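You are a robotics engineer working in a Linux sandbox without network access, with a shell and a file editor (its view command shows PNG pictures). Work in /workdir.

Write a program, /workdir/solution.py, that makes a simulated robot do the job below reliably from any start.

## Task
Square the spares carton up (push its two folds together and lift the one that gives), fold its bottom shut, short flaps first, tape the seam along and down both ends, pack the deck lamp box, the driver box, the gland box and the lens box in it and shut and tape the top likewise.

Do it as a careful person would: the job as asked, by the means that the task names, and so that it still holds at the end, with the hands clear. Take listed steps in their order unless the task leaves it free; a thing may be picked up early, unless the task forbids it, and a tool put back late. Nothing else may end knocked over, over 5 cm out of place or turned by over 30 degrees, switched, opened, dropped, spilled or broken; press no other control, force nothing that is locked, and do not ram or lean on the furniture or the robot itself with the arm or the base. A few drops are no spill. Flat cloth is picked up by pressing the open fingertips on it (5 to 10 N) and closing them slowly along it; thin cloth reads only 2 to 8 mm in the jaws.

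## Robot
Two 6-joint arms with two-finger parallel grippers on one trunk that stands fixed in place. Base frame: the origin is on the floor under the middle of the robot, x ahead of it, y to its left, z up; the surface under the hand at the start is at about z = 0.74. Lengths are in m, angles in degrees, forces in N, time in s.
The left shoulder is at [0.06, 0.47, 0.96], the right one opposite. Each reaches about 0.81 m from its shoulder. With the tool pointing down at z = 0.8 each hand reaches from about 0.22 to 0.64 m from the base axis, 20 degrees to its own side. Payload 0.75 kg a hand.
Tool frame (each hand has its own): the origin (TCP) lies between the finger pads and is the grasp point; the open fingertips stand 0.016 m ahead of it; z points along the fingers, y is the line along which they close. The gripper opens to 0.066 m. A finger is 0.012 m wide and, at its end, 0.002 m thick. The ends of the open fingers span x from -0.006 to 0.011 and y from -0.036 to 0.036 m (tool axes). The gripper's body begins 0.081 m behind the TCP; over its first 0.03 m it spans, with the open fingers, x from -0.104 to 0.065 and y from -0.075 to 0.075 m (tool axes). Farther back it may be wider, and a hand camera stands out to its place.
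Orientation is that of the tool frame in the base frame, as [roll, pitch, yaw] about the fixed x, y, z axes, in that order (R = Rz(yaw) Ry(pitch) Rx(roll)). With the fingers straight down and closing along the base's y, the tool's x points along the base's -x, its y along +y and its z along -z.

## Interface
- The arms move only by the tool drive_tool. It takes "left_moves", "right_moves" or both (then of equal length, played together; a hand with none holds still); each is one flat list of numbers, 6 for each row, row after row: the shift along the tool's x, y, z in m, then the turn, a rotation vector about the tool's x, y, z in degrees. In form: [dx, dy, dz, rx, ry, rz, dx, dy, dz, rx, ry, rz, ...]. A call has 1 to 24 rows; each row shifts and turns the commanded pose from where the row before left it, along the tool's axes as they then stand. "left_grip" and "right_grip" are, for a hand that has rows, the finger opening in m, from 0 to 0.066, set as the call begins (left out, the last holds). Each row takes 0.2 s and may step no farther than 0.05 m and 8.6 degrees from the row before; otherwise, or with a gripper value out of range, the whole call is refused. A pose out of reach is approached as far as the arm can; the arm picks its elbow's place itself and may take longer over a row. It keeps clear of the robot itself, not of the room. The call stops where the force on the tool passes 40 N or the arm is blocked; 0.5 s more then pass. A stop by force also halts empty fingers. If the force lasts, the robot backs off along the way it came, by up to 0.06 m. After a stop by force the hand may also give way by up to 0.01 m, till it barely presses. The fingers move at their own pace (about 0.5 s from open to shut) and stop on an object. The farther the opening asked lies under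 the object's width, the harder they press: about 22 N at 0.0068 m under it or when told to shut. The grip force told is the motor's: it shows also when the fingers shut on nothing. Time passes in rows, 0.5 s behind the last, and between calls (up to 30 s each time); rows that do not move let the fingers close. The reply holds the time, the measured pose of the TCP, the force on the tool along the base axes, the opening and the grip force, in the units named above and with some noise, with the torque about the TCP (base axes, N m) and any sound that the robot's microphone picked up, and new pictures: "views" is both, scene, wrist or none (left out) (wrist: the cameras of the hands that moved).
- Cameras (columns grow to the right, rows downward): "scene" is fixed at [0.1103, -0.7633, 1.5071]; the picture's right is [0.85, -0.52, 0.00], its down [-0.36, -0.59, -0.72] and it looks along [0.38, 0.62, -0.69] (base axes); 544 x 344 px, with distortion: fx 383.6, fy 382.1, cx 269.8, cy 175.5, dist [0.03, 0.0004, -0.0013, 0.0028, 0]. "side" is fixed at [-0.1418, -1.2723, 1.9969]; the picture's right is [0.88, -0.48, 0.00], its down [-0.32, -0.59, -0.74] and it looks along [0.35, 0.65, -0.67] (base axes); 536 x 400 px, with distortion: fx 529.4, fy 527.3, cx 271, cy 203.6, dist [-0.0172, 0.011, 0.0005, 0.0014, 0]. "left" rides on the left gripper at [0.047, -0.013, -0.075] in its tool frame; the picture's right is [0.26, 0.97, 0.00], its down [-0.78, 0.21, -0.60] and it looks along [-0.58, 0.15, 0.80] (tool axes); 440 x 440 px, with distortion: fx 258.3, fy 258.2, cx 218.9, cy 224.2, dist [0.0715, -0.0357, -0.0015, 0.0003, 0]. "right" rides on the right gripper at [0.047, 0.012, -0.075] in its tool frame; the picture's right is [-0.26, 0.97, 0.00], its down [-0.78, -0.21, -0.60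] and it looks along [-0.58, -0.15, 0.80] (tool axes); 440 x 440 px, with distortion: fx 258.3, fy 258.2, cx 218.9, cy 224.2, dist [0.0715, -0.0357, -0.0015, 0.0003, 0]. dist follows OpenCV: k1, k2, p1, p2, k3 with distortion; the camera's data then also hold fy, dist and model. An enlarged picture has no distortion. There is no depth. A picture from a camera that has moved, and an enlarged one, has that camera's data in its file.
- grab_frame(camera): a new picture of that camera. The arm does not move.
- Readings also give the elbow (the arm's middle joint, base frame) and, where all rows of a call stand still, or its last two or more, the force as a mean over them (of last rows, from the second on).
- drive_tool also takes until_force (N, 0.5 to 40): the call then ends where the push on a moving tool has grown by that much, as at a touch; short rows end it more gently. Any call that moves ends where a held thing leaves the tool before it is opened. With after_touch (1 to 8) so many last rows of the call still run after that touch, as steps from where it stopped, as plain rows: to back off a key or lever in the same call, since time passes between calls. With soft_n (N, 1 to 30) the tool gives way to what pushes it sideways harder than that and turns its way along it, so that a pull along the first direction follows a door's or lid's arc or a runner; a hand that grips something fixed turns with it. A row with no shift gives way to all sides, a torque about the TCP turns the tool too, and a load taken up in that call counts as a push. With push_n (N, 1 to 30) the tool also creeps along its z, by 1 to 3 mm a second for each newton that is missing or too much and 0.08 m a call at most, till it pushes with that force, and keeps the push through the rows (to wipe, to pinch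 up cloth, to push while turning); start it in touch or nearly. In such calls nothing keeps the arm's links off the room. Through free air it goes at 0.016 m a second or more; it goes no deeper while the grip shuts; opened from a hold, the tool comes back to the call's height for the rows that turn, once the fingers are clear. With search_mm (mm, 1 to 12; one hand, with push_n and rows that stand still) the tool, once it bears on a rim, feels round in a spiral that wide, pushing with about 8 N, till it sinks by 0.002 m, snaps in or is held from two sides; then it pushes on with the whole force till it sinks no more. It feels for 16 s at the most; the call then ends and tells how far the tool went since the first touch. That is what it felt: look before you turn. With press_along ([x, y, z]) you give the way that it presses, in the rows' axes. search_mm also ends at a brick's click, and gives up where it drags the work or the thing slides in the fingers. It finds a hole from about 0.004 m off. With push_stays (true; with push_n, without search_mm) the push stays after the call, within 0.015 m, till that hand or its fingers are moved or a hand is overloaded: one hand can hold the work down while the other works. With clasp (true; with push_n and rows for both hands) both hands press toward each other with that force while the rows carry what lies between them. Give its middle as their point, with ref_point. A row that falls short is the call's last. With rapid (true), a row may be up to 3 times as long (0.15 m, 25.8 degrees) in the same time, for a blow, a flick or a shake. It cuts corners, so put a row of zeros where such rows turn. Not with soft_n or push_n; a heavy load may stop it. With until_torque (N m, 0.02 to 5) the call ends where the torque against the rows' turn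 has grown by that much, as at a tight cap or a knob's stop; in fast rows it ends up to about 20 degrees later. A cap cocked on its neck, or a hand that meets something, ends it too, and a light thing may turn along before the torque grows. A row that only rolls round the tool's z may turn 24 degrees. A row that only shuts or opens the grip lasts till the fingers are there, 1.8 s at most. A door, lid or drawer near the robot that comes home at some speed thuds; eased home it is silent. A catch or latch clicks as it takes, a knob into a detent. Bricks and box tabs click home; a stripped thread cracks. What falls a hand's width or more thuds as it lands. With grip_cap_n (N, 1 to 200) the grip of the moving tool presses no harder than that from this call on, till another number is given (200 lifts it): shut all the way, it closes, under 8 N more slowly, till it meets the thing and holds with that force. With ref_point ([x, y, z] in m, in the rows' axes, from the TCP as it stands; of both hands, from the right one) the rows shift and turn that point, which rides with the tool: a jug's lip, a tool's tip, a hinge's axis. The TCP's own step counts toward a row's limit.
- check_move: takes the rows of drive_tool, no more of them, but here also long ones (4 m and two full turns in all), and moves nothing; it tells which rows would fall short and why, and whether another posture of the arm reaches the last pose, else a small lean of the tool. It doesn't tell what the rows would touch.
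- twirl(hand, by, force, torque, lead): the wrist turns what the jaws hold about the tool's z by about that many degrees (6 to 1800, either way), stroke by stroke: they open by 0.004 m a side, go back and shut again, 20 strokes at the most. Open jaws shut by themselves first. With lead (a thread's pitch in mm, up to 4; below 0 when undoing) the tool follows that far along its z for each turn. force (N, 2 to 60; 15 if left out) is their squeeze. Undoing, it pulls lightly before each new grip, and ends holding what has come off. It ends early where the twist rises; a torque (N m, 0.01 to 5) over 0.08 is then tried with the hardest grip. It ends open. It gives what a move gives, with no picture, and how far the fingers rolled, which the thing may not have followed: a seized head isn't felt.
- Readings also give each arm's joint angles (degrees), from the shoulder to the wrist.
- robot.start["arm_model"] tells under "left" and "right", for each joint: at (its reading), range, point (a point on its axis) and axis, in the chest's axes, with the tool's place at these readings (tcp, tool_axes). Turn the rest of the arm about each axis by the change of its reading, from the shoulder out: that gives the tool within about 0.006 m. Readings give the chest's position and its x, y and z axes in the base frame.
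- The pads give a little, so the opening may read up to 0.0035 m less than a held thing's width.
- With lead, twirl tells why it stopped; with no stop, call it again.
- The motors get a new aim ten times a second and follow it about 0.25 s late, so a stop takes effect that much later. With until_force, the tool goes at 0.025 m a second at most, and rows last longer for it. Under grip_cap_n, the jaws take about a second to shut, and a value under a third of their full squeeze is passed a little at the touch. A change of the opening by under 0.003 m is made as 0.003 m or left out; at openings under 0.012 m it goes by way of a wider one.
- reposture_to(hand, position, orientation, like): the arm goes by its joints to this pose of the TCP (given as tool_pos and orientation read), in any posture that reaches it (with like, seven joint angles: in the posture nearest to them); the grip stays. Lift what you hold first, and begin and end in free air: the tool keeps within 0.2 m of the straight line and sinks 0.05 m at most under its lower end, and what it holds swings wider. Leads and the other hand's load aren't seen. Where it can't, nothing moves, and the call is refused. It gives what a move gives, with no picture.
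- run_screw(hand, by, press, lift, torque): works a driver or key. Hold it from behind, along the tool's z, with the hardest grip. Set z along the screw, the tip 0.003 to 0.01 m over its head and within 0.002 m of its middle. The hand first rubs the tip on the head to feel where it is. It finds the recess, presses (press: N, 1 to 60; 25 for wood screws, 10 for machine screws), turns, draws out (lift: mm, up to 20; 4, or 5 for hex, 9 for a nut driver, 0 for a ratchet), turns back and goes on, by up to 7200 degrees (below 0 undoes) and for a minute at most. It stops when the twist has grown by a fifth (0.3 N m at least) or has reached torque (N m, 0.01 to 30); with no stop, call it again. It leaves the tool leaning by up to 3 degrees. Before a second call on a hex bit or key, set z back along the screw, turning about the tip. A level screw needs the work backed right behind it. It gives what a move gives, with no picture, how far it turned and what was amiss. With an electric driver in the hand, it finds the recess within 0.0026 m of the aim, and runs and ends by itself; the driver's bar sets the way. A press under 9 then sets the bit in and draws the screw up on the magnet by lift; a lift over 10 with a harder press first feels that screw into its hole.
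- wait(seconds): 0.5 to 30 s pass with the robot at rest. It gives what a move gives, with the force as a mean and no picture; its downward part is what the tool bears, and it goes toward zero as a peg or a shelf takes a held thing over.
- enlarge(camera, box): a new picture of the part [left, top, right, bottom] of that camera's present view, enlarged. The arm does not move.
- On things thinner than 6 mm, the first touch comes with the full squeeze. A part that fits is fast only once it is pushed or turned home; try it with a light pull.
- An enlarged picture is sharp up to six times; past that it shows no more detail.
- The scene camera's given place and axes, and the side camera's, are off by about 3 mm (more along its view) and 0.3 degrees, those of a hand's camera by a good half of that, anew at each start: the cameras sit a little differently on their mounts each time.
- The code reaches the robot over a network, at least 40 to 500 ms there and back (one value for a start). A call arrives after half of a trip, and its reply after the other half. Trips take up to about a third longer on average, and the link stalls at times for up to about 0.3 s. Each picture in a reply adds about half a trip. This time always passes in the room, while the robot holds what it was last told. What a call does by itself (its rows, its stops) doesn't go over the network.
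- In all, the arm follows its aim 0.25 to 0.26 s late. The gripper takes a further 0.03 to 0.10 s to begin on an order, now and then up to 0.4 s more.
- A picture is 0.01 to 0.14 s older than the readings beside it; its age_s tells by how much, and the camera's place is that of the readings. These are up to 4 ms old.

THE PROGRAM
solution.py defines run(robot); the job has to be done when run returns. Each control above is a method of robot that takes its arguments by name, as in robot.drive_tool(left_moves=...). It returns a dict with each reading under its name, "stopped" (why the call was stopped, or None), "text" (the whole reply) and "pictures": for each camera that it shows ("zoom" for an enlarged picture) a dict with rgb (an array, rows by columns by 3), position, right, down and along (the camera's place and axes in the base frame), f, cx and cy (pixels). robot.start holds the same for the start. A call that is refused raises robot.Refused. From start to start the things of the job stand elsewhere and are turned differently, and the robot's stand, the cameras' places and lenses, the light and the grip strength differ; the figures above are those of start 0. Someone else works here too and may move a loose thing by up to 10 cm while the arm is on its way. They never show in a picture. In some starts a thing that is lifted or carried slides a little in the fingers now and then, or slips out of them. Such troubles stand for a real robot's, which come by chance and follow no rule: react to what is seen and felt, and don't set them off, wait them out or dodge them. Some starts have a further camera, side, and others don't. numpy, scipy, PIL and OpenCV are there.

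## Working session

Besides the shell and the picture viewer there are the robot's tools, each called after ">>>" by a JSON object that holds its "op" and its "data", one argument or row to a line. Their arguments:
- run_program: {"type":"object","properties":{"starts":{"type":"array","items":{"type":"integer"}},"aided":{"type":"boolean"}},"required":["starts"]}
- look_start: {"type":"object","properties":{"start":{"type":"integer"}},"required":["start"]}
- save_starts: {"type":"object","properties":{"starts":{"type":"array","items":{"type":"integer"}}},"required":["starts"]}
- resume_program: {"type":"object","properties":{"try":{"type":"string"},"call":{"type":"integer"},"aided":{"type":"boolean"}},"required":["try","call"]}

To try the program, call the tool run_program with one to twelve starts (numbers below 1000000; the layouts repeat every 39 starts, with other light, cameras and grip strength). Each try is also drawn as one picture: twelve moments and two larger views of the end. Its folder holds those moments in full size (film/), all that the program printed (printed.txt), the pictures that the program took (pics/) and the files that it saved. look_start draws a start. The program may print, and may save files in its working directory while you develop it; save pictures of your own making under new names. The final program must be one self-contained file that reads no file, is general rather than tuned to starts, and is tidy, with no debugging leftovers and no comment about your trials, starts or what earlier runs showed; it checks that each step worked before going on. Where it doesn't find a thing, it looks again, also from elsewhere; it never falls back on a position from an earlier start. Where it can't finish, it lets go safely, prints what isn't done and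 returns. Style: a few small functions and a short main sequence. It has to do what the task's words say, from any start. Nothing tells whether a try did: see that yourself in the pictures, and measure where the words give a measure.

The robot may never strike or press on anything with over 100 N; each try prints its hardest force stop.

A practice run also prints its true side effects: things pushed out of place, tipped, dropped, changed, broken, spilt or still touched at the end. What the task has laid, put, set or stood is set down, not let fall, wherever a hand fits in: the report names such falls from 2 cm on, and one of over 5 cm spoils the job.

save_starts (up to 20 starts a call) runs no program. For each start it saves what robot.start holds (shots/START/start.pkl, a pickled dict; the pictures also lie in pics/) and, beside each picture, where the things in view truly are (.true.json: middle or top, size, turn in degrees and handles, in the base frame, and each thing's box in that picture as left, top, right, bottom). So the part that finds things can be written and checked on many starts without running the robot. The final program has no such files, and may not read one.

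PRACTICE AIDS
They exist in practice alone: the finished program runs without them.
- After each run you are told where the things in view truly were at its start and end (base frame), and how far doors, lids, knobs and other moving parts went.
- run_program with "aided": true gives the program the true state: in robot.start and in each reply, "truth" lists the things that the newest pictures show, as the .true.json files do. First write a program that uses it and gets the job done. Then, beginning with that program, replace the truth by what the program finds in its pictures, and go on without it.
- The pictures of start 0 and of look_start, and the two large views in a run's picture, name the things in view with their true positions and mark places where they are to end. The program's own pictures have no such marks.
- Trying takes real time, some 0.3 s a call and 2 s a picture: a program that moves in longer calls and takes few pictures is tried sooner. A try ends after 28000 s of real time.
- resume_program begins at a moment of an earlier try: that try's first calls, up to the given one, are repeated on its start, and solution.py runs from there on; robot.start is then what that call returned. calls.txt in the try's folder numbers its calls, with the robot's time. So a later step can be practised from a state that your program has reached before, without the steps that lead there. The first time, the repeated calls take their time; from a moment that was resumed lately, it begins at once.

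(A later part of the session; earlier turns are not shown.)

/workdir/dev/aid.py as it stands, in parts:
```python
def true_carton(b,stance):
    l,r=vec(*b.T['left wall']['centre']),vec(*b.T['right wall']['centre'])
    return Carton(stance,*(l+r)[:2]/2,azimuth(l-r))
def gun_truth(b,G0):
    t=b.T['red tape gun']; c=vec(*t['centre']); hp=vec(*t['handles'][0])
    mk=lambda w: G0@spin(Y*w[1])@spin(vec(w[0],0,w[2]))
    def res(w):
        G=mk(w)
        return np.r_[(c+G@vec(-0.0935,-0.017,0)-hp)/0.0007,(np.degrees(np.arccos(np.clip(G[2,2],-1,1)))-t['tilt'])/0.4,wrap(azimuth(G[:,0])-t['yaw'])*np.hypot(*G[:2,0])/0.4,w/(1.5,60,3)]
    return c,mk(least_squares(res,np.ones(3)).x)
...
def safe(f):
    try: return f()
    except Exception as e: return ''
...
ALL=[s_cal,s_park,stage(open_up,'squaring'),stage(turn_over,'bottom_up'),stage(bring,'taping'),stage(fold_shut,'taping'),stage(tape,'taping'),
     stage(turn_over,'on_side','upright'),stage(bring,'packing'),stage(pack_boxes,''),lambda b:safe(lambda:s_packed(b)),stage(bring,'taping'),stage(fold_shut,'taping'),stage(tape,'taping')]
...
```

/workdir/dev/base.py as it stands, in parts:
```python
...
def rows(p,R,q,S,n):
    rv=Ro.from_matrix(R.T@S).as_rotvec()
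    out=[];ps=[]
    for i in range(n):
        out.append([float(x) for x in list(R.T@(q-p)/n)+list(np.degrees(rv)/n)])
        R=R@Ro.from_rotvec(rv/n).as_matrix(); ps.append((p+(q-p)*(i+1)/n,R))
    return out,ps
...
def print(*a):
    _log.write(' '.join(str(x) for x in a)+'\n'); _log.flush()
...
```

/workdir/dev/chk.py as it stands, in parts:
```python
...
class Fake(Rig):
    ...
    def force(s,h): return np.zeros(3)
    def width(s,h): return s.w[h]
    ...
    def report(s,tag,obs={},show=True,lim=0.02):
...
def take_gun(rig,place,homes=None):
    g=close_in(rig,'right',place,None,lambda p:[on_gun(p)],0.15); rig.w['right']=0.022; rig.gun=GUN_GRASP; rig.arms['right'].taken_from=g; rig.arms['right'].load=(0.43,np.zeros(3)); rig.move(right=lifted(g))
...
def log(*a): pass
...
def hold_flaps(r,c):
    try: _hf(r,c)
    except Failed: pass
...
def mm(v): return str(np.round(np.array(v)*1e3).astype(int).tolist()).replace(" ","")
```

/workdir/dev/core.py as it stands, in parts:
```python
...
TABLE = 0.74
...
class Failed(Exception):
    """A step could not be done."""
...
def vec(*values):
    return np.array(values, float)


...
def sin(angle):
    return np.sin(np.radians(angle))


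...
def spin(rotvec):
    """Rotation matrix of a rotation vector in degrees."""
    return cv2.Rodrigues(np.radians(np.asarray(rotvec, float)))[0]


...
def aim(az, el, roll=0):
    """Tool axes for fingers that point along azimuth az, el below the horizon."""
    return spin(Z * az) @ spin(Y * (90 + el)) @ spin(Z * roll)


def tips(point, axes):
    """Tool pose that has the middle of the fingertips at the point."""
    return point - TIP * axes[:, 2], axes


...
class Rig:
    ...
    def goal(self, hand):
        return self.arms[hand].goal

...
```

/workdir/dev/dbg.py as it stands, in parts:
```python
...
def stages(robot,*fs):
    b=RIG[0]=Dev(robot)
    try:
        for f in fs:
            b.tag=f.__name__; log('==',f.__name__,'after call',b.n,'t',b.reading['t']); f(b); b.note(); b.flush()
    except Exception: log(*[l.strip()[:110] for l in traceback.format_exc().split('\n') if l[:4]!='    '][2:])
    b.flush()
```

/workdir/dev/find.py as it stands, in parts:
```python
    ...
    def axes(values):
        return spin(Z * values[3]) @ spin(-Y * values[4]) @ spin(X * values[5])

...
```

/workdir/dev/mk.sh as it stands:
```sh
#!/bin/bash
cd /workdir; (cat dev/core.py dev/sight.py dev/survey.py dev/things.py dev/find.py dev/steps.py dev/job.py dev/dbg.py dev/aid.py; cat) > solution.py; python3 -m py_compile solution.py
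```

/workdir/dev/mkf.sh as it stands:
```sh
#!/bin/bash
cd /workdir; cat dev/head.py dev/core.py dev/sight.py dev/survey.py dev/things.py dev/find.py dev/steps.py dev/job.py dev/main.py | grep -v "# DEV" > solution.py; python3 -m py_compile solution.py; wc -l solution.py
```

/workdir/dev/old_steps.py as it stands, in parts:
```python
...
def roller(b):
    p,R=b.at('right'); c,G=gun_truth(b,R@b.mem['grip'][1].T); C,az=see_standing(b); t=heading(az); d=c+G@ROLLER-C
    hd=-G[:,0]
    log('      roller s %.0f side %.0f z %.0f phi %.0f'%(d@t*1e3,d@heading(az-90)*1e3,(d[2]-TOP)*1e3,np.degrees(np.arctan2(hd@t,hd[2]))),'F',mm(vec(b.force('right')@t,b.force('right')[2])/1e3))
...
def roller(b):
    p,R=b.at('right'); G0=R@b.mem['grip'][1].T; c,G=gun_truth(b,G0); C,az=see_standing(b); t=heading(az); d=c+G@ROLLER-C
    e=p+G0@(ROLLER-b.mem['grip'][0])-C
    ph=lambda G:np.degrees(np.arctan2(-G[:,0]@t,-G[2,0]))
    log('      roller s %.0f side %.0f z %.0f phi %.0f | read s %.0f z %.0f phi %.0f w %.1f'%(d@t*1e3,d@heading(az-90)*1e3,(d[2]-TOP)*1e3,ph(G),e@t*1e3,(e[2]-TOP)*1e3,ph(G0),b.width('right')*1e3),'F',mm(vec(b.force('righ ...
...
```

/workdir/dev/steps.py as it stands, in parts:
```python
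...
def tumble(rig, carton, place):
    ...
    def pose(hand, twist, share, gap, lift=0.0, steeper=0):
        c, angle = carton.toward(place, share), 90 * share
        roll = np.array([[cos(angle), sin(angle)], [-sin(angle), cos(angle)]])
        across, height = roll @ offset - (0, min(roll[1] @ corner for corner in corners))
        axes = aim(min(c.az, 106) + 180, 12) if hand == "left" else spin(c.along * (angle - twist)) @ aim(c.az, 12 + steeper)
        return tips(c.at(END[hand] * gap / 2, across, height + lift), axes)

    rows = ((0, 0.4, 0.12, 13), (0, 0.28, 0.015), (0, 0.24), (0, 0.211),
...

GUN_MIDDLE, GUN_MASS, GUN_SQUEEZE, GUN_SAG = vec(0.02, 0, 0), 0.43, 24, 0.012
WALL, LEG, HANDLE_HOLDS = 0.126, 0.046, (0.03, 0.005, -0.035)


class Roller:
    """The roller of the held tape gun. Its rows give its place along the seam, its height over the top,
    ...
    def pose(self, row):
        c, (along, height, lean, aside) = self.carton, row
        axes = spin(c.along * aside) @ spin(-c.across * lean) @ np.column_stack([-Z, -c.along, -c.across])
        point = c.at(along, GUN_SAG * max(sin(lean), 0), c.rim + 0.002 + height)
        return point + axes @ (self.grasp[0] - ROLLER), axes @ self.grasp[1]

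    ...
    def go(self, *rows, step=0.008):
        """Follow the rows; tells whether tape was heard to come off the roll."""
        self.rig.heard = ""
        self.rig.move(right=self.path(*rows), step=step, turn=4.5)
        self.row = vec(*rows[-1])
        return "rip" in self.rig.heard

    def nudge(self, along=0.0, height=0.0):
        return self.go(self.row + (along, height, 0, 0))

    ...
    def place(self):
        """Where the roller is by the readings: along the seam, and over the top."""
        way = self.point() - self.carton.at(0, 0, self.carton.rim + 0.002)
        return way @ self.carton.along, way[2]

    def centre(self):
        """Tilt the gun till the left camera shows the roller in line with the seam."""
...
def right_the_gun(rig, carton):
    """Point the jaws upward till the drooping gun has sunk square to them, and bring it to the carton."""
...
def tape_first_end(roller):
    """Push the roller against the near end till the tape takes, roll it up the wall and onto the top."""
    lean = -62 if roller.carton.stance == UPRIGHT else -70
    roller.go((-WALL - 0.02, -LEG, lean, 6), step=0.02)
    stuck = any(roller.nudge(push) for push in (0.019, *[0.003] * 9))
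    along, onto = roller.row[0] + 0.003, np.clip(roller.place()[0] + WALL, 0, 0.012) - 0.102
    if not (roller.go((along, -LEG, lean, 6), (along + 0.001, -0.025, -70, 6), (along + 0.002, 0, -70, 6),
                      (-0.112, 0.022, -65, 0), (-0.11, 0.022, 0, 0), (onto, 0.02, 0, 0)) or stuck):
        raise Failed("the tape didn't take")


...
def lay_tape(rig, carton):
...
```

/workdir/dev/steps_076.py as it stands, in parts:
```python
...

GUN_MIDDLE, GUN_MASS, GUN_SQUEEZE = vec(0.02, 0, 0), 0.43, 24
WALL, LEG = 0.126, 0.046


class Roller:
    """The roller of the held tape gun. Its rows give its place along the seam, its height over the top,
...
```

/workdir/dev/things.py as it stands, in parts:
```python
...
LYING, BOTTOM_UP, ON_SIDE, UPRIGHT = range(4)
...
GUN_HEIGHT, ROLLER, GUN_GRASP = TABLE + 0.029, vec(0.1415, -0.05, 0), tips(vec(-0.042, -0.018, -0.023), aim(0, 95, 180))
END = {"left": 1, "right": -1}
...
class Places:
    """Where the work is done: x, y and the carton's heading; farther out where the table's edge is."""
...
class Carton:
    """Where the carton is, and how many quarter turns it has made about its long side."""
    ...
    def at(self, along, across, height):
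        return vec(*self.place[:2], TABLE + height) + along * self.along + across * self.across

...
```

```bash
cd /workdir; cp dev/steps.py dev/steps_098.py; python3 - <<'E'
s=open('dev/steps.py').read()
s=s.replace('''GUN_MIDDLE, GUN_MASS, GUN_SQUEEZE, GUN_SAG = vec(0.02, 0, 0), 0.43, 24, 0.012
WALL, LEG, HANDLE_HOLDS = 0.126, 0.046, (0.03, 0.005, -0.035)
''','''GUN_MIDDLE, GUN_MASS, GUN_SQUEEZE = vec(0.02, 0, 0), 0.43, 24
WALL, LEG, HANDLE_HOLDS = 0.126, 0.046, (0.03, 0.005, -0.035)
# The leaning gun gives sideways in the jaws: how far aside to aim at the near and at the far end.
AIM_OFF = {BOTTOM_UP: (-0.007, 0.012), UPRIGHT: (-0.009, 0.007)}
''')
s=s.replace('''        point = c.at(along, GUN_SAG * max(sin(lean), 0), c.rim + 0.002 + height)
''','''        near, far = AIM_OFF[c.stance]
        point = c.at(along, np.interp(lean, (-60, -40, 0, 65), (near, 0, 0, far)), c.rim + 0.002 + height)
''')
s=s.replace('''    if not (roller.go((along, -LEG, lean, 6), (along + 0.001, -0.025, -70, 6), (along + 0.002, 0, -70, 6),
                      (-0.112, 0.022, -65, 0), (-0.11, 0.022, 0, 0), (onto, 0.02, 0, 0)) or stuck):
''','''    if not (roller.go((along, -LEG, lean, 6), (along + 0.001, -0.025, -70, 6), (along + 0.002, 0, -73, 6),
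                      (along + 0.002, 0.025, -73, 6), (-0.112, 0.028, -65, 0), (-0.11, 0.022, 0, 0), (onto, 0.02, 0, 0)) or stuck):
''')
s=s.replace('''        axes = aim(min(c.az, 106) + 180, 12) if hand == "left" else spin(c.along * (angle - twist)) @ aim(c.az, 12 + steeper)
        return tips(c.at(END[hand] * gap / 2, across, height + lift), axes)
''','''        axes = {"left": aim(min(c.az, 106) + 180, 12), "right": spin(c.along * (angle - twist)) @ aim(c.az, 12 + steeper)}
        return tips(c.at(END[hand] * gap / 2, across, height + lift), axes[hand])
''')
open('dev/steps.py','w').write(s)
E
grep -n "GUN_SAG" dev/*.py | grep -v "_0[0-9][0-9]"; grep -n "def stages" -A25 dev/dbg.py; grep -n "class Places" -A22 dev/things.py dev/job.py dev/survey.py | head -40; sed -n 60,120p dev/chk.py; ls /tmp/z*.py; grep -l "lay_tape\|tape_first_end" /tmp/*.py
```

```text
82:def stages(robot,*fs):
83-    b=RIG[0]=Dev(robot)
84-    try:
85-        for f in fs:
86-            b.tag=f.__name__; log('==',f.__name__,'after call',b.n,'t',b.reading['t']); f(b); b.note(); b.flush()
87-    except Exception: log(*[l.strip()[:110] for l in traceback.format_exc().split('\n') if l[:4]!='    '][2:])
88-    b.flush()
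dev/things.py:14:class Places:
dev/things.py-15-    """Where the work is done: x, y and the carton's heading; farther out where the table's edge is."""
dev/things.py-16-
dev/things.py-17-    def __init__(self, edge):
dev/things.py-18-        out = max(edge - 0.18, 0) / 2
dev/things.py-19-        self.squaring, self.bottom_up, self.on_side, self.upright, self.packing = out * X + (
dev/things.py-20-            (0.33, -0.03, 90), (0.335, -0.05, 90), (0.355, -0.06, 95), (0.335, -0.04, 95), (0.335, 0.035, 100))
dev/things.py-21-        self.taping = vec(0.315, -0.146, 113) + out * vec(1, 0.38, 165)
dev/things.py-22-        self.parking = np.arange(max(edge + 0.045, 0.285), 0.605, 0.002)
dev/things.py-23-
dev/things.py-24-
dev/things.py-25-class Carton:
dev/things.py-26-    """Where the carton is, and how many quarter turns it has made about its long side."""
dev/things.py-27-
dev/things.py-28-    def __init__(self, stance, x, y, az, shear=0.0, *flaps):
dev/things.py-29-        self.stance, self.place, self.az, self.shear, self.flaps = stance, vec(x, y, az), az, shear, flaps or (0, 0, 0, 0)
dev/things.py-30-        self.along, self.across = heading(az), heading(az - 90)
dev/things.py-31-        self.rim = MIDDLE_HEIGHT[stance] + 0.05
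dev/things.py-32-
dev/things.py-33-    def at(self, along, across, height):
dev/things.py-34-        return vec(*self.place[:2], TABLE + height) + along * self.along + across * self.across
dev/things.py-35-
dev/things.py-36-    def near(self, place, tolerance):
                    put(n+'-platform',boxdist(pts,vec(-0.12,0,0.79),np.eye(3),vec(0.3,0.65,0.04)),k)
                    for on,bs in obs.items():
                        for b in bs: put(n+'-'+on,boxdist(pts,*b),k)
            for ln,lp in PP['left'].items():
                tr=cKDTree(lp)
                for rn,rp in PP['right'].items(): put(ln+'/'+rn,tr.query(rp)[0].min(),k)
        o=['%s %.0f@%d'%(n,v*1e3,k) for n,(v,k) in res.items() if v<lim]
        if show: print('%-10s t%.0f'%(tag,s.t),'; '.join(o),*s.notes)
        s.S=[]; s.k=0; s.t=0; s.notes=[]; return res
def leaflet(x=0.465,y=-0.242,yaw=-7.3):
    R=spin(Z*yaw)@spin(Y*30); return [(vec(x,y,TABLE)+R@vec(0.02,0,0.15),R,vec(0.02,0.21,0.15))]
def static(b,h,poses,gun=None):
    m,q=best_posture(h,poses)
    if m==-360: return False
    b.gun=gun; b.arms['right'].load=(0.43,np.zeros(3)) if gun else NO_LOAD
    for p in poses: q=nearest_posture(h,p,q); b.rec({h:q})
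    return m
def solid(c,h,half_w=0.077,w0=0): return [(c.at(0,w0,h/2),np.column_stack([c.along,-c.across,Z]),vec(0.113,half_w,h/2))]
def shell(c,lo,hi,ends=True):
    R=np.column_stack([c.along,-c.across,Z]); m=(lo+hi)/2; hh=(hi-lo)/2
    return [(c.at(0,s*0.086,m),R,vec(0.113,0.012,hh)) for s in (1,-1)]+[(c.at(s*0.122,0,m),R,vec(0.012,0.076,hh)) for s in (1,-1) if ends]
PARKED=[(vec(0.4,0.285,0.761),np.eye(3),vec(0.15,0.044,0.021))]
HELD=[(vec(-0.048,-0.018,-0.008),aim(0,105,180))]
def see_held_gun(rig,c):
    rig.travel(left=[nearest_viewing_pose('left',rig.at("right")[0]-0.04*Z,c.az+180,35,0.45)]); rig.gun=HELD[0]; return rig.gun
def close_in(rig,hand,place,spot,grasp_at,lift):
    g=grasp_at(place)
    if not g: raise Failed('no grasp')
    g=g[0]
    rig.travel(**{hand:[hover(g),up(g,0.05),g,up(g,lift)]}); rig.move(**{hand:[up(g,0.05),g]},step=0.025,grips={hand:OPEN}); return g
def take_box(rig,name,place,grasp_at,lift):
    g=close_in(rig,'left',place,None,partial(grasp_at,name),lift); rig.w['left']=BOXES[name][1]; rig.move(left=up(g,lift)); return g
def take_gun(rig,place,homes=None):
    g=close_in(rig,'right',place,None,lambda p:[on_gun(p)],0.15); rig.w['right']=0.022; rig.gun=GUN_GRASP; rig.arms['right'].taken_from=g; rig.arms['right'].load=(0.43,np.zeros(3)); rig.move(right=lifted(g))
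def watch(b,c): b.travel(**{h:[nearest_viewing_pose(h,c.at(0,0,0.1),58*MIRROR[h],50,0.43)] for h in HANDS}); b.w={h:OPEN for h in HANDS}
def log(*a): pass
Roller.place=lambda s:(max(s.row[0]-0.008,-0.126),max(s.row[1],0.005) if abs(s.row[0])<0.11 and abs(s.row[2])<20 else s.row[1])
_go=Roller.go
def _go2(s,*r,**k):
    if s.row[0]>0.105 and s.row[2]>70 and s.row[1]<0:
        s.rig.gun=(s.rig.gun[0],spin(Z*15)@HELD[0][1]); s.rig.w['right']=0.022+(0.005 if s.row[0]<0.095 else 0)
    _go(s,*r,**k); return s.row[0]>-0.118
Roller.go=_go2
_hf=hold_flaps
def hold_flaps(r,c):
    try: _hf(r,c)
    except Failed: pass
def off_seam(v,c,p): return 0.0
Fake.look=lambda s,c:None
def watch_tape(b,c):
    P={'left':nearest_viewing_pose('left',c.at(0,0,c.rim),c.az-180,45,0.44),'right':nearest_viewing_pose('right',c.at(0,0,c.rim),c.az-10,45,0.44)}
    for h,p in P.items():
        d=c.at(0,0,c.rim)-(p[0]+p[1]@vec(0.047,0.012*MIRROR[h],-0.075)); b.notes.append('%s az%+.0f el%.0f d%.2f'%(h,wrap(azimuth(d)-c.az,180),np.degrees(np.arcsin(-unit(d)[2])),norm(d)))
    b.travel(**{h:[p] for h,p in P.items()})
def mm(v): return str(np.round(np.array(v)*1e3).astype(int).tolist()).replace(" ","")
/tmp/z1.py
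/tmp/z10.py
/tmp/z2.py
/tmp/z3.py
/tmp/z4.py
/tmp/z5.py
/tmp/z6.py
/tmp/z7.py
/tmp/z8.py
/tmp/z9.py
/tmp/bl.py
/tmp/bl3.py
/tmp/bl4.py
/tmp/bl5.py
/tmp/c1.py
/tmp/c10.py
/tmp/c8.py
/tmp/c9.py
/tmp/ha.py
/tmp/inj3.py
/tmp/steps_t.py
```

```bash
cd /workdir; cat > /tmp/z11.py <<'E'
exec(open('/workdir/dev/chk.py').read())
for edge in (0.18,0.3):
  for st in (1,3):
    for d in ((0,0,0),(0.015,0.02,4),(-0.015,-0.02,-4)):
        c=Carton(st,*(Places(edge).taping+d),0,88,88,48,48); b=Fake(); take_gun(b,vec(0.5,-0.62,5)); r=right_the_gun(b,c); hold_flaps(b,c); r.centre(); b.report('x',show=False)
        try: tape_first_end(r)
        except Failed as e: print(e)
        b.report('%s %s'%(edge,st))
E
python3 /tmp/z11.py
cat > /tmp/inj4.py <<'E'
ROUND=[0]
def geo(b,c,what):
    cc,G=gun_truth(b,b.at('right')[1]@GUN_GRASP[1].T); c=true_carton(b,c.stance); M=np.array([c.along,c.across,Z]); g=M@G
    rol=M@(cc+G@ROLLER-c.at(0,0,c.rim+0.002)); roll=cc+G@vec(0.034,0.0095,0)
    log('   g#%d'%b.n,what,mm(rol),'l%.0f y%.0f t%.0f low%.0f'%(np.degrees(np.arctan2(-g[0,0],-g[2,0])),np.degrees(np.arcsin(g[0,2])),np.degrees(np.arcsin(g[2,2])),1e3*(roll[2]-0.053*np.sqrt(1-g[2,2]**2)-0.027*abs(g[2,2])-TABLE)),'e',mm(M@(b.at('right')[0]-b.goal('right')[0])),'F',mm(M@b.force('right')/1e3),'w%.1f'%(b.width('right')*1e3),b.heard.replace('heard:',''),'| G%.0f'%b.reading['right_gripper_force'])
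_go3=Roller.go
def _g3(s,*a,**k):
    try: return _go3(s,*a,**k)
    finally: safe(lambda:geo(s.rig,s.carton,'%.0f/%.0f'%(a[-1][0]*1e3,a[-1][1]*1e3)))
Roller.go=_g3
AIM_OFF[BOTTOM_UP]=(-0.009,0.012)
def tape_first_end(roller):
    log('  round',1,ROUND[0]); ROUND[0]+=1; lean=-62
    roller.go((-WALL-0.02,-LEG,lean,6),step=0.02)
    stuck=any(roller.nudge(push) for push in (0.019,*[0.003]*9))
    along,onto=roller.row[0]+0.003,np.clip(roller.place()[0]+WALL,0,0.012)-0.102
    rips=[roller.go(r) for r in ((along,-LEG,lean,6),(along+0.001,-0.025,-70,6),(along+0.0015,-0.012,-71.5,6),(along+0.002,0,-73,6),(along+0.002,0.012,-73,6),(along+0.002,0.025,-73,6))]
    rips.append(roller.go((-0.112,0.028,-65,0),(-0.11,0.022,0,0),(onto,0.02,0,0)))
    if not (stuck or any(rips)): raise Failed("the tape didn't take")
def run(robot): stages(robot,*ALL[:7])
E
dev/mk.sh < /tmp/inj4.py
```

```text
0.18 1     t20 r joint 16@7
0.18 1     t20 
a place is out of the right arm's reach
0.18 1     t9 r joint 9@6
0.18 3     t19 r joint 2@7; Rhand-platform 17@7; gun-table 1@2
0.18 3     t19 r joint 10@7; gun-table 1@4
a place is out of the right arm's reach
0.18 3     t8 r joint -7@6; Rhand-platform -13@6; gun-table 1@2
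0.3 1      t20 
0.3 1      t20 
0.3 1      t20 
0.3 3      t19 gun-table 1@2
0.3 3      t19 gun-table 1@2
0.3 3      t19 r joint 17@7; gun-table 1@2
```

```bash
cd /workdir; cat > /tmp/z11.py <<'E'
exec(open('/workdir/dev/chk.py').read())
def first(roller,rows):
    lean = -62 if roller.carton.stance == UPRIGHT else -70
    roller.go((-WALL - 0.02, -LEG, lean, 6), step=0.02)
    for push in (0.019,0.003,0.003,0.003,0.003): roller.nudge(push)
    a=roller.row[0]+0.003
    roller.go((a,-LEG,lean,6),*[(a+d,h,l,s) for d,h,l,s in rows],(-0.112,max(rows[-1][1],0.022),-65,0),(-0.11,0.022,0,0),(-0.1,0.02,0,0))
V={'old':((0.001,-0.025,-70,6),(0.002,0,-70,6)),'n70':((0.001,-0.025,-70,6),(0.002,0,-70,6),(0.002,0.025,-70,6)),'n66':((0.001,-0.025,-70,6),(0.002,0,-70,6),(0.002,0.025,-66,4))}
for name,off in (('old',0),('old',-0.009),('n70',-0.009),('n66',-0.009)):
  print(name,off)
  for st in (1,3):
    AIM_OFF[st]=(off,0.012)
    for d in ((0,0,0),(0.015,0.02,4),(-0.015,-0.02,-4),(-0.015,0.02,-4),(-0.015,-0.02,4)):
        c=Carton(st,*(Places(0.18).taping+d),0,88,88,48,48); b=Fake(); take_gun(b,vec(0.5,-0.62,5)); r=right_the_gun(b,c); hold_flaps(b,c); r.centre(); b.report('x',show=False)
        try: first(r,V[name])
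        except Failed as e: print(e)
        b.report('   %s %s'%(st,d))
E
python3 /tmp/z11.py
```

```text
old 0
   1 (0, 0, 0) t21 r joint 18@7
   1 (0.015, 0.02, 4) t21 
a place is out of the right arm's reach
   1 (-0.015, -0.02, -4) t9 r joint 10@6
   1 (-0.015, 0.02, -4) t21 r joint 12@7
   1 (-0.015, -0.02, 4) t21 r joint 18@7
   3 (0, 0, 0) t20 r joint 4@7; gun-table 1@2
   3 (0.015, 0.02, 4) t20 r joint 12@7; gun-table 1@3
a place is out of the right arm's reach
   3 (-0.015, -0.02, -4) t8 r joint -5@6; Rhand-platform -5@6; gun-table 1@1
   3 (-0.015, 0.02, -4) t20 r joint -3@4; Rhand-platform -8@7; gun-table 1@2
   3 (-0.015, -0.02, 4) t20 r joint 5@7; gun-table 1@2
old -0.009
   1 (0, 0, 0) t21 r joint 16@7
   1 (0.015, 0.02, 4) t21 
a place is out of the right arm's reach
   1 (-0.015, -0.02, -4) t9 r joint 8@6
a place is out of the right arm's reach
   1 (-0.015, 0.02, -4) t9 r joint 10@6
   1 (-0.015, -0.02, 4) t21 r joint 17@7
   3 (0, 0, 0) t20 r joint 2@7; Rhand-platform 18@7; gun-table 1@2
   3 (0.015, 0.02, 4) t20 r joint 10@7; gun-table 1@4
a place is out of the right arm's reach
   3 (-0.015, -0.02, -4) t8 r joint -7@6; Rhand-platform -13@6; gun-table 1@2
   3 (-0.015, 0.02, -4) t20 r joint -5@4; Rhand-platform -16@7; gun-table 1@2
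   3 (-0.015, -0.02, 4) t20 r joint 4@7; gun-table 1@2
n70 -0.009
   1 (0, 0, 0) t21 r joint 16@7
   1 (0.015, 0.02, 4) t21 
a place is out of the right arm's reach
   1 (-0.015, -0.02, -4) t9 r joint 8@6
a place is out of the right arm's reach
   1 (-0.015, 0.02, -4) t9 r joint 10@6
   1 (-0.015, -0.02, 4) t21 r joint 17@7
   3 (0, 0, 0) t21 r joint 2@7; Rhand-platform 18@7; gun-table 1@2
   3 (0.015, 0.02, 4) t21 r joint 10@7; gun-table 1@4
a place is out of the right arm's reach
   3 (-0.015, -0.02, -4) t8 r joint -7@6; Rhand-platform -13@6; gun-table 1@2
   3 (-0.015, 0.02, -4) t21 r joint -5@4; Rhand-platform -16@7; gun-table 1@2
   3 (-0.015, -0.02, 4) t21 r joint 4@7; gun-table 1@2
n66 -0.009
   1 (0, 0, 0) t21 r joint 16@7
   1 (0.015, 0.02, 4) t21 
a place is out of the right arm's reach
   1 (-0.015, -0.02, -4) t9 r joint 8@6
a place is out of the right arm's reach
   1 (-0.015, 0.02, -4) t9 r joint 10@6
   1 (-0.015, -0.02, 4) t21 r joint 17@7
   3 (0, 0, 0) t20 r joint 2@7; Rhand-platform 18@7; gun-table 1@2
   3 (0.015, 0.02, 4) t20 r joint 10@7; gun-table 1@4
a place is out of the right arm's reach
   3 (-0.015, -0.02, -4) t8 r joint -7@6; Rhand-platform -13@6; gun-table 1@2
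   3 (-0.015, 0.02, -4) t20 r joint -5@4; Rhand-platform -16@7; gun-table 1@2
   3 (-0.015, -0.02, 4) t20 r joint 4@7; gun-table 1@2
```

```bash
cd /workdir; python3 - <<'E'
s=open('dev/steps.py').read()
s=s.replace('''(along + 0.002, 0, -73, 6),
                      (along + 0.002, 0.025, -73, 6), (-0.112, 0.028, -65, 0), (-0.11''','''(along + 0.002, 0, -70, 6),
                      (along + 0.002, 0.025, -70, 6), (-0.112, 0.028, -65, 0), (-0.11''')
open('dev/steps.py','w').write(s)
E
cat > /tmp/z12.py <<'E'
exec(open('/workdir/dev/chk.py').read())
for dx in (0,0.007):
  print('dx',dx)
  for st in (1,3):
    for d in ((0,0,0),(0.01,0.012,2.5),(-0.01,-0.012,-2.5),(-0.01,0.012,-2.5),(0.01,-0.012,-2.5),(0.01,0.012,-2.5)):
        c=Carton(st,*(Places(0.18).taping+d+dx*X),0,88,88,48,48); b=Fake(); take_gun(b,vec(0.5,-0.62,5)); b.report('x',show=False)
        try: lay_tape(b,c)
        except Failed as e: print(e)
        b.notes=[]; b.report('   %s %s'%(st,d),lim=0.012)
E
python3 /tmp/z12.py; for f in runs/098_start*/log.txt; do grep -E "edge|carton#.* \[8[0-9] 8[0-9] [45][0-9] [45][0-9]\]" $f | cut -c1-48 | tr '\n' ' '; echo; done
```

```text
dx 0
   1 (0, 0, 0) t102 Rtip-table 5@36; gun-table -3@35
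   1 (0.01, 0.012, 2.5) t103 Rtip-table 5@36; gun-table -3@35
   1 (-0.01, -0.012, -2.5) t103 l reach 10@20; r joint 12@14; Rtip-table 5@36; gun-table -3@35
   1 (-0.01, 0.012, -2.5) t103 l reach 10@20; Rtip-table 5@36; gun-table -3@35; Larm/gun 11@24
   1 (0.01, -0.012, -2.5) t103 Rtip-table 5@36; gun-table -3@35; Lhand/gun 7@25; Larm/gun 9@31
   1 (0.01, 0.012, -2.5) t103 Rtip-table 5@36; gun-table -3@35; Larm/gun 2@31
   3 (0, 0, 0) t102 l joint 5@21; r joint 2@14; Rtip-table 5@36; Rhand-platform 6@24; gun-table -3@35; gun-platform 10@31
   3 (0.01, 0.012, 2.5) t102 l joint 9@21; r joint 7@14; Rtip-table 5@36; Rhand-platform 6@24; gun-table -3@35; gun-platform 10@31
   3 (-0.01, -0.012, -2.5) t103 l joint 4@21; l reach 10@20; r joint -4@14; Rtip-table 5@36; Rhand-platform -4@14; gun-table -3@35; gun-platform 10@31
   3 (-0.01, 0.012, -2.5) t103 l joint 7@21; r joint -3@14; Rtip-table 5@36; Rhand-platform -4@14; gun-table -3@35; gun-platform 10@31
   3 (0.01, -0.012, -2.5) t103 l joint 6@21; r joint 1@14; Rtip-table 5@36; Rhand-platform 6@24; gun-table -3@35
   3 (0.01, 0.012, -2.5) t103 l joint 5@21; r joint 2@14; Rtip-table 5@36; Rhand-platform 6@24; gun-table -3@35; Larm/gun 10@31
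dx 0.007
   1 (0, 0, 0) t102 l reach 9@20; Rtip-table 5@36; gun-table -3@35
   1 (0.01, 0.012, 2.5) t103 l reach 12@20; Rtip-table 5@36; gun-table -3@35
   1 (-0.01, -0.012, -2.5) t103 Rtip-table 5@36; gun-table -3@35; Lhand/gun 11@26
   1 (-0.01, 0.012, -2.5) t103 Rtip-table 5@36; gun-table -3@35; Larm/gun 8@31
   1 (0.01, -0.012, -2.5) t103 l reach 9@20; Rtip-table 5@36; gun-table -3@35; Lhand/gun 7@25; Larm/gun 8@31
   1 (0.01, 0.012, -2.5) t103 l reach 9@20; Rtip-table 5@36; gun-table -3@35; Larm/gun 3@31
   3 (0, 0, 0) t103 l joint 7@21; r joint 4@14; Rtip-table 5@36; Rhand-platform 6@24; gun-table -3@35
   3 (0.01, 0.012, 2.5) t102 l joint 8@21; r joint 9@14; Rtip-table 5@36; Rhand-platform 6@26; gun-table -3@35
   3 (-0.01, -0.012, -2.5) t103 l joint 6@21; r joint -2@14; Rtip-table 5@36; Rhand-platform 3@14; gun-table -3@35
   3 (-0.01, 0.012, -2.5) t103 l joint 6@21; r joint -1@14; Rtip-table 5@36; Rhand-platform 3@14; gun-table -3@35
   3 (0.01, -0.012, -2.5) t103 l joint 7@21; r joint 3@14; Rtip-table 5@36; Rhand-platform 6@24; gun-table -3@35; Lhand/gun 11@26
   3 (0.01, 0.012, -2.5) t103 l joint 7@21; r joint 3@14; Rtip-table 5@36; Rhand-platform 6@24; gun-table -3@35
  edge 0.176   carton#212 1 [320,-142] 118.2 [88 88 50 50] q0   carton#219 1 [323,-145] 117.9 [87 88 51 49] q0   carton#475 3 [314,-146] 118.3 [88 88 53 51] q0   carton#482 3 [320,-147] 116.1 [88 88 53 51] q0 
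  edge 0.168   carton#221 1 [319,-146] 114.2 [88 88 49 52] q0   carton#477 3 [314,-150] 115.3 [88 88 54 53] q0 
  edge 0.248   carton#220 1 [353,-131] 119.7 [88 88 50 50] q0   carton#482 3 [349,-137] 120.0 [88 88 53 55] q0 
  edge 0.248   carton#217 1 [356,-131] 119.0 [88 88 50 52] q0   carton#474 3 [357,-141] 120.6 [88 88 53 55] q0 
  edge 0.248   carton#218 1 [354,-126] 122.9 [88 88 51 53] q0   carton#479 3 [340,-138] 121.3 [88 88 52 55] q0 
  edge 0.252   carton#236 1 [358,-130] 124.4 [87 88 52 53] q0   carton#243 1 [357,-131] 122.9 [87 88 51 54] q0   carton#500 3 [362,-137] 120.6 [88 88 54 54] q0   carton#578 3 [353,-121] 119.3 [88 88 54 54] q0 
  edge 0.180   carton#257 1 [321,-146] 115.8 [88 88 49 51] q0   carton#609 3 [319,-148] 113.2 [88 88 54 51] q0 
  edge 0.300   carton#217 1 [378,-126] 122.4 [88 88 50 54] q0   carton#481 3 [372,-123] 121.9 [88 88 52 54] q0 
  edge 0.256   carton#215 1 [363,-132] 122.0 [87 88 51 50] q0   carton#477 3 [355,-133] 118.7 [88 88 54 54] q0 
  edge 0.168   carton#216 1 [317,-143] 116.0 [88 88 49 52] q0   carton#471 3 [313,-148] 115.8 [88 88 54 53] q0 
  edge 0.196   carton#196 1 [326,-135] 121.6 [87 88 51 52] q0   carton#203 1 [328,-138] 120.6 [86 88 51 52] q0   carton#210 1 [326,-143] 115.9 [86 88 51 53] q0   carton#470 3 [319,-142] 116.7 [88 88 53 56] q0 
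```

```bash
cd /workdir; sed -i 's/self.taping = vec(0.315, -0.146, 113) + out \* vec(1, 0.38, 165)/self.taping = vec(0.32, -0.146, 113) + out * vec(0.92, 0.38, 165)/' dev/things.py; grep -n "self.taping" dev/things.py; sed -i 's/-71.5,6/-70,6/; s/-73,6/-70,6/g' /tmp/inj4.py; grep -n "rips=" /tmp/inj4.py; dev/mk.sh < /tmp/inj4.py
```

```text
21:        self.taping = vec(0.32, -0.146, 113) + out * vec(0.92, 0.38, 165)
17:    rips=[roller.go(r) for r in ((along,-LEG,lean,6),(along+0.001,-0.025,-70,6),(along+0.0015,-0.012,-70,6),(along+0.002,0,-70,6),(along+0.002,0.012,-70,6),(along+0.002,0.025,-70,6))]
```

>>> {"op": "run_program", "data": {
  "starts": [1088,1084,1127,1079,4,9,11,14,17,22,24,1052],
  "aided": true
}}

```text
start 1088: the program ran to its end; ended at 492 s after 291 calls; force stops 0; side effects: none; picture: runs/099_start1088/film.png
truly, at the start (base frame, m): spares carton middle [0.337, -0.16, 0.742], turned -86.0 degrees; deck lamp box middle [0.467, 0.055, 0.761], turned 64.0 degrees; spares carton inside top [0.293, -0.164, 0.818], turned -86.0 degrees; driver box middle [0.456, 0.149, 0.755], turned 85.0 degrees; gland box middle [0.316, 0.097, 0.756], turned 155.0 degrees; lens box middle [0.571, 0.034, 0.753], turned 79.0 degrees; spares carton back top flap middle [0.437, -0.303, 0.751], turned to 0.0 degrees (shut 90.0, open 0.0); spares carton back wall middle [0.349, -0.31, 0.751], turned to 178.0 degrees (shut 90.0, open 0.0); spares carton front top flap middle [0.426, -0.154, 0.742], turned to 0.0 degrees (shut 90.0, open 0.0); spares carton back bottom flap middle [0.26, -0.317, 0.751], turned to 0.0 degrees (shut 90.0, open 0.0); spares carton left top flap middle [0.419, -0.119, 0.748], turned to 0.0 degrees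 (shut 90.0, open 0.0); spares carton left wall middle [0.335, -0.125, 0.748], turned to 2.0 degrees (shut 90.0, open 0.0); spares carton front bottom flap middle [0.249, -0.167, 0.742], turned to 0.0 degrees (shut 90.0, open 0.0); spares carton left bottom flap middle [0.25, -0.132, 0.748], turned to 0.0 degrees (shut 90.0, open 0.0); leaflet middle [0.73, -0.201, 0.873], turned -87.0 degrees; red tape gun middle [0.512, -0.616, 0.769], turned 12.0 degrees
truly, at the end (base frame, m): spares carton middle [0.285, -0.17, 0.866], turned -60.0 degrees; deck lamp box middle [0.457, 0.283, 0.761], turned 0.0 degrees; spares carton inside top [0.351, -0.131, 0.911], turned -60.0 degrees; driver box middle [0.297, 0.282, 0.755], turned 90.0 degrees; gland box middle [0.377, 0.286, 0.756], turned 180.0 degrees; lens box middle [0.536, 0.28, 0.753], turned 90.0 degrees; spares carton left bottom flap middle [0.314, -0.071, 0.913], turned to 90.6 degrees (shut 90.0, open 0.0); spares carton right bottom flap middle [0.391, -0.197, 0.911], turned to 92.9 degrees (shut 90.0, open 0.0); spares carton right wall middle [0.409, -0.231, 0.866], turned to 87.4 degrees (shut 90.0, open 0.0); spares carton left wall middle [0.296, -0.038, 0.866], turned to 87.4 degrees (shut 90.0, open 0.0); spares carton front bottom flap middle [0.318, -0.151, 0.917], turned to 90.2 degrees (shut 90.0, open 0.0); spares carton back bottom flap middle [0.388, -0.118, 0.917], turned to 90.4 degrees (shut 90.0, open 0.0); spares carton right top flap middle [0.409, -0.231, 0.782], turned to -0.0 degrees (shut 90.0, open 0.0); spares carton back wall middle [0.421, -0.098, 0.866], turned to 92.6 degrees (shut 90.0, open 0.0); spares carton left top flap middle [0.296, -0.038, 0.782], turned to 0.0 degrees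 (shut 90.0, open 0.0); red tape gun middle [0.513, -0.622, 0.769], turned 11.0 degrees
truly, parts that move: spares carton back top flap turns from 90 (shut) to 0 (open) degrees: 0 at the start, -1.1 to 3 on the way, 2 at the end; spares carton back wall turns from 90 (shut) to 0 (open) degrees: 178 at the start, 45 to 178 on the way, 92.6 at the end; spares carton front top flap turns from 90 (shut) to 0 (open) degrees: 0 at the start, 0 to 3.9 on the way, 0.8 at the end; spares carton back bottom flap turns from 90 (shut) to 0 (open) degrees: 0 at the start, 0 to 90.4 on the way, 90.4 at the end; spares carton left top flap turns from 90 (shut) to 0 (open) degrees: 0 at the start, 0 to 0 on the way, 0 at the end; spares carton left wall turns from 90 (shut) to 0 (open) degrees: 2 at the start, 2 to 135 on the way, 87.4 at the end; spares carton front bottom flap turns from 90 (shut) to 0 (open) degrees: 0 at the start, 0 to 90.3 on the way, 90.2 at the end; spares carton left bottom flap turns from 90 (shut) to 0 (open) degrees: 0 at the start, -11.2 to 146.7 on the way, 90.6 at the end

start 1084: the program ran to its end; ended at 657 s after 311 calls; force stops 0; side effects: none; picture: runs/099_start1084/film.png
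truly, at the start (base frame, m): spares carton middle [0.301, -0.168, 0.742], turned -77.0 degrees; deck lamp box middle [0.328, 0.168, 0.761], turned 132.0 degrees; spares carton inside top [0.257, -0.178, 0.818], turned -77.0 degrees; driver box middle [0.559, -0.007, 0.755], turned -167.0 degrees; gland box middle [0.533, 0.086, 0.756], turned 108.0 degrees; lens box middle [0.307, 0.036, 0.753], turned 140.0 degrees; spares carton back wall middle [0.333, -0.314, 0.751], turned to 178.0 degrees (shut 90.0, open 0.0); spares carton back top flap middle [0.42, -0.295, 0.751], turned to 0.0 degrees (shut 90.0, open 0.0); spares carton right top flap middle [0.424, -0.33, 0.744], turned to -0.0 degrees (shut 90.0, open 0.0); spares carton right wall middle [0.341, -0.349, 0.744], turned to 2.0 degrees (shut 90.0, open 0.0); spares carton back bottom flap middle [0.247, -0.334, 0.751], turned to 0.0 degrees (shut 90.0, open 0.0); spares carton right bottom flap middle [0.258, -0.367, 0.744], turned to -0.0 degrees (shut 90.0, open 0.0); spares carton front top flap middle [0.387, -0.149, 0.742], turned to 0.0 degrees (shut 90.0, open 0.0); spares carton left top flap middle [0.376, -0.115, 0.748], turned to 0.0 degrees (shut 90.0, open 0.0); spares carton left wall middle [0.293, -0.134, 0.748], turned to 2.0 degrees (shut 90.0, open 0.0); spares carton front bottom flap middle [0.214, -0.188, 0.742], turned to 0.0 degrees (shut 90.0, open 0.0)
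truly, at the end (base frame, m): spares carton middle [0.254, -0.173, 0.866], turned -65.0 degrees; deck lamp box middle [0.291, 0.283, 0.761], turned 90.0 degrees; spares carton inside top [0.324, -0.141, 0.911], turned -65.0 degrees; driver box middle [0.532, 0.286, 0.755], turned 90.0 degrees; gland box middle [0.371, 0.285, 0.756], turned 1.0 degrees; lens box middle [0.453, 0.285, 0.753], turned 91.0 degrees; spares carton left bottom flap middle [0.292, -0.078, 0.912], turned to 92.0 degrees (shut 90.0, open 0.0); spares carton right bottom flap middle [0.358, -0.21, 0.913], turned to 90.4 degrees (shut 90.0, open 0.0); spares carton left wall middle [0.278, -0.042, 0.866], turned to 87.4 degrees (shut 90.0, open 0.0); spares carton right wall middle [0.373, -0.245, 0.866], turned to 87.4 degrees (shut 90.0, open 0.0); spares carton front bottom flap middle [0.289, -0.157, 0.917], turned to 90.2 degrees (shut 90.0, open 0.0); spares carton back bottom flap middle [0.362, -0.13, 0.917], turned to 90.3 degrees (shut 90.0, open 0.0); spares carton back wall middle [0.396, -0.114, 0.866], turned to 92.6 degrees (shut 90.0, open 0.0); spares carton left top flap middle [0.278, -0.042, 0.782], turned to 0.0 degrees (shut 90.0, open 0.0); spares carton right top flap middle [0.373, -0.245, 0.782], turned to 0.0 degrees (shut 90.0, open 0.0); red tape gun middle [0.401, -0.61, 0.769], turned 0.0 degrees
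truly, parts that move: spares carton back wall turns from 90 (shut) to 0 (open) degrees: 178 at the start, 45 to 178 on the way, 92.6 at the end; spares carton back top flap turns from 90 (shut) to 0 (open) degrees: 0 at the start, -0.2 to 2.5 on the way, 1.7 at the end; spares carton right top flap turns from 90 (shut) to 0 (open) degrees: -0 at the start, -0 to -0 on the way, 0 at the end; spares carton right wall turns from 90 (shut) to 0 (open) degrees: 2 at the start, 2 to 135 on the way, 87.4 at the end; spares carton back bottom flap turns from 90 (shut) to 0 (open) degrees: 0 at the start, 0 to 90.3 on the way, 90.3 at the end; spares carton right bottom flap turns from 90 (shut) to 0 (open) degrees: -0 at the start, -10 to 148.9 on the way, 90.4 at the end; spares carton front top flap turns from 90 (shut) to 0 (open) degrees: 0 at the start, 0 to 4.4 on the way, 0.7 at the end; spares carton left top flap turns from 90 (shut) to 0 (open) degrees: 0 at the start, 0 to 0 on the way, 0 at the end
Broke off: the fingers missed the lens box.

start 1127: the program ran to its end; ended at 499 s after 301 calls; force stops 0; side effects: none; picture: runs/099_start1127/film.png
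truly, at the start (base frame, m): spares carton middle [0.337, -0.16, 0.742], turned -86.0 degrees; deck lamp box middle [0.467, 0.055, 0.761], turned 64.0 degrees; spares carton inside top [0.293, -0.164, 0.818], turned -86.0 degrees; driver box middle [0.456, 0.149, 0.755], turned 85.0 degrees; gland box middle [0.316, 0.097, 0.756], turned 155.0 degrees; lens box middle [0.571, 0.034, 0.753], turned 79.0 degrees; spares carton back top flap middle [0.438, -0.303, 0.751], turned to 0.0 degrees (shut 90.0, open 0.0); spares carton back wall middle [0.349, -0.31, 0.751], turned to 178.0 degrees (shut 90.0, open 0.0); spares carton right top flap middle [0.436, -0.338, 0.744], turned to -0.0 degrees (shut 90.0, open 0.0); spares carton right wall middle [0.352, -0.345, 0.744], turned to 2.0 degrees (shut 90.0, open 0.0); spares carton back bottom flap middle [0.26, -0.317, 0.751], turned to 0.0 degrees (shut 90.0, open 0.0); spares carton right bottom flap middle [0.267, -0.352, 0.744], turned to -0.0 degrees (shut 90.0, open 0.0); spares carton front top flap middle [0.426, -0.153, 0.742], turned to 0.0 degrees (shut 90.0, open 0.0); spares carton left top flap middle [0.419, -0.119, 0.748], turned to 0.0 degrees (shut 90.0, open 0.0); spares carton left wall middle [0.335, -0.125, 0.748], turned to 2.0 degrees (shut 90.0, open 0.0); spares carton front bottom flap middle [0.249, -0.167, 0.742], turned to 0.0 degrees (shut 90.0, open 0.0)
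truly, at the end (base frame, m): spares carton middle [0.281, -0.169, 0.866], turned -57.0 degrees; deck lamp box middle [0.455, 0.279, 0.761], turned 0.0 degrees; spares carton inside top [0.346, -0.127, 0.911], turned -57.0 degrees; driver box middle [0.297, 0.279, 0.755], turned 90.0 degrees; gland box middle [0.376, 0.28, 0.756], turned 179.0 degrees; lens box middle [0.538, 0.277, 0.753], turned 89.0 degrees; spares carton right bottom flap middle [0.388, -0.19, 0.911], turned to 92.9 degrees (shut 90.0, open 0.0); spares carton left bottom flap middle [0.306, -0.068, 0.913], turned to 90.7 degrees (shut 90.0, open 0.0); spares carton right wall middle [0.408, -0.223, 0.866], turned to 87.8 degrees (shut 90.0, open 0.0); spares carton left wall middle [0.286, -0.035, 0.866], turned to 87.8 degrees (shut 90.0, open 0.0); spares carton front bottom flap middle [0.313, -0.148, 0.917], turned to 90.2 degrees (shut 90.0, open 0.0); spares carton back bottom flap middle [0.381, -0.11, 0.917], turned to 90.4 degrees (shut 90.0, open 0.0); spares carton right top flap middle [0.408, -0.223, 0.782], turned to -0.0 degrees (shut 90.0, open 0.0); spares carton back wall middle [0.413, -0.089, 0.866], turned to 92.2 degrees (shut 90.0, open 0.0); spares carton left top flap middle [0.286, -0.035, 0.782], turned to 0.0 degrees (shut 90.0, open 0.0); red tape gun middle [0.512, -0.62, 0.769], turned 10.0 degrees
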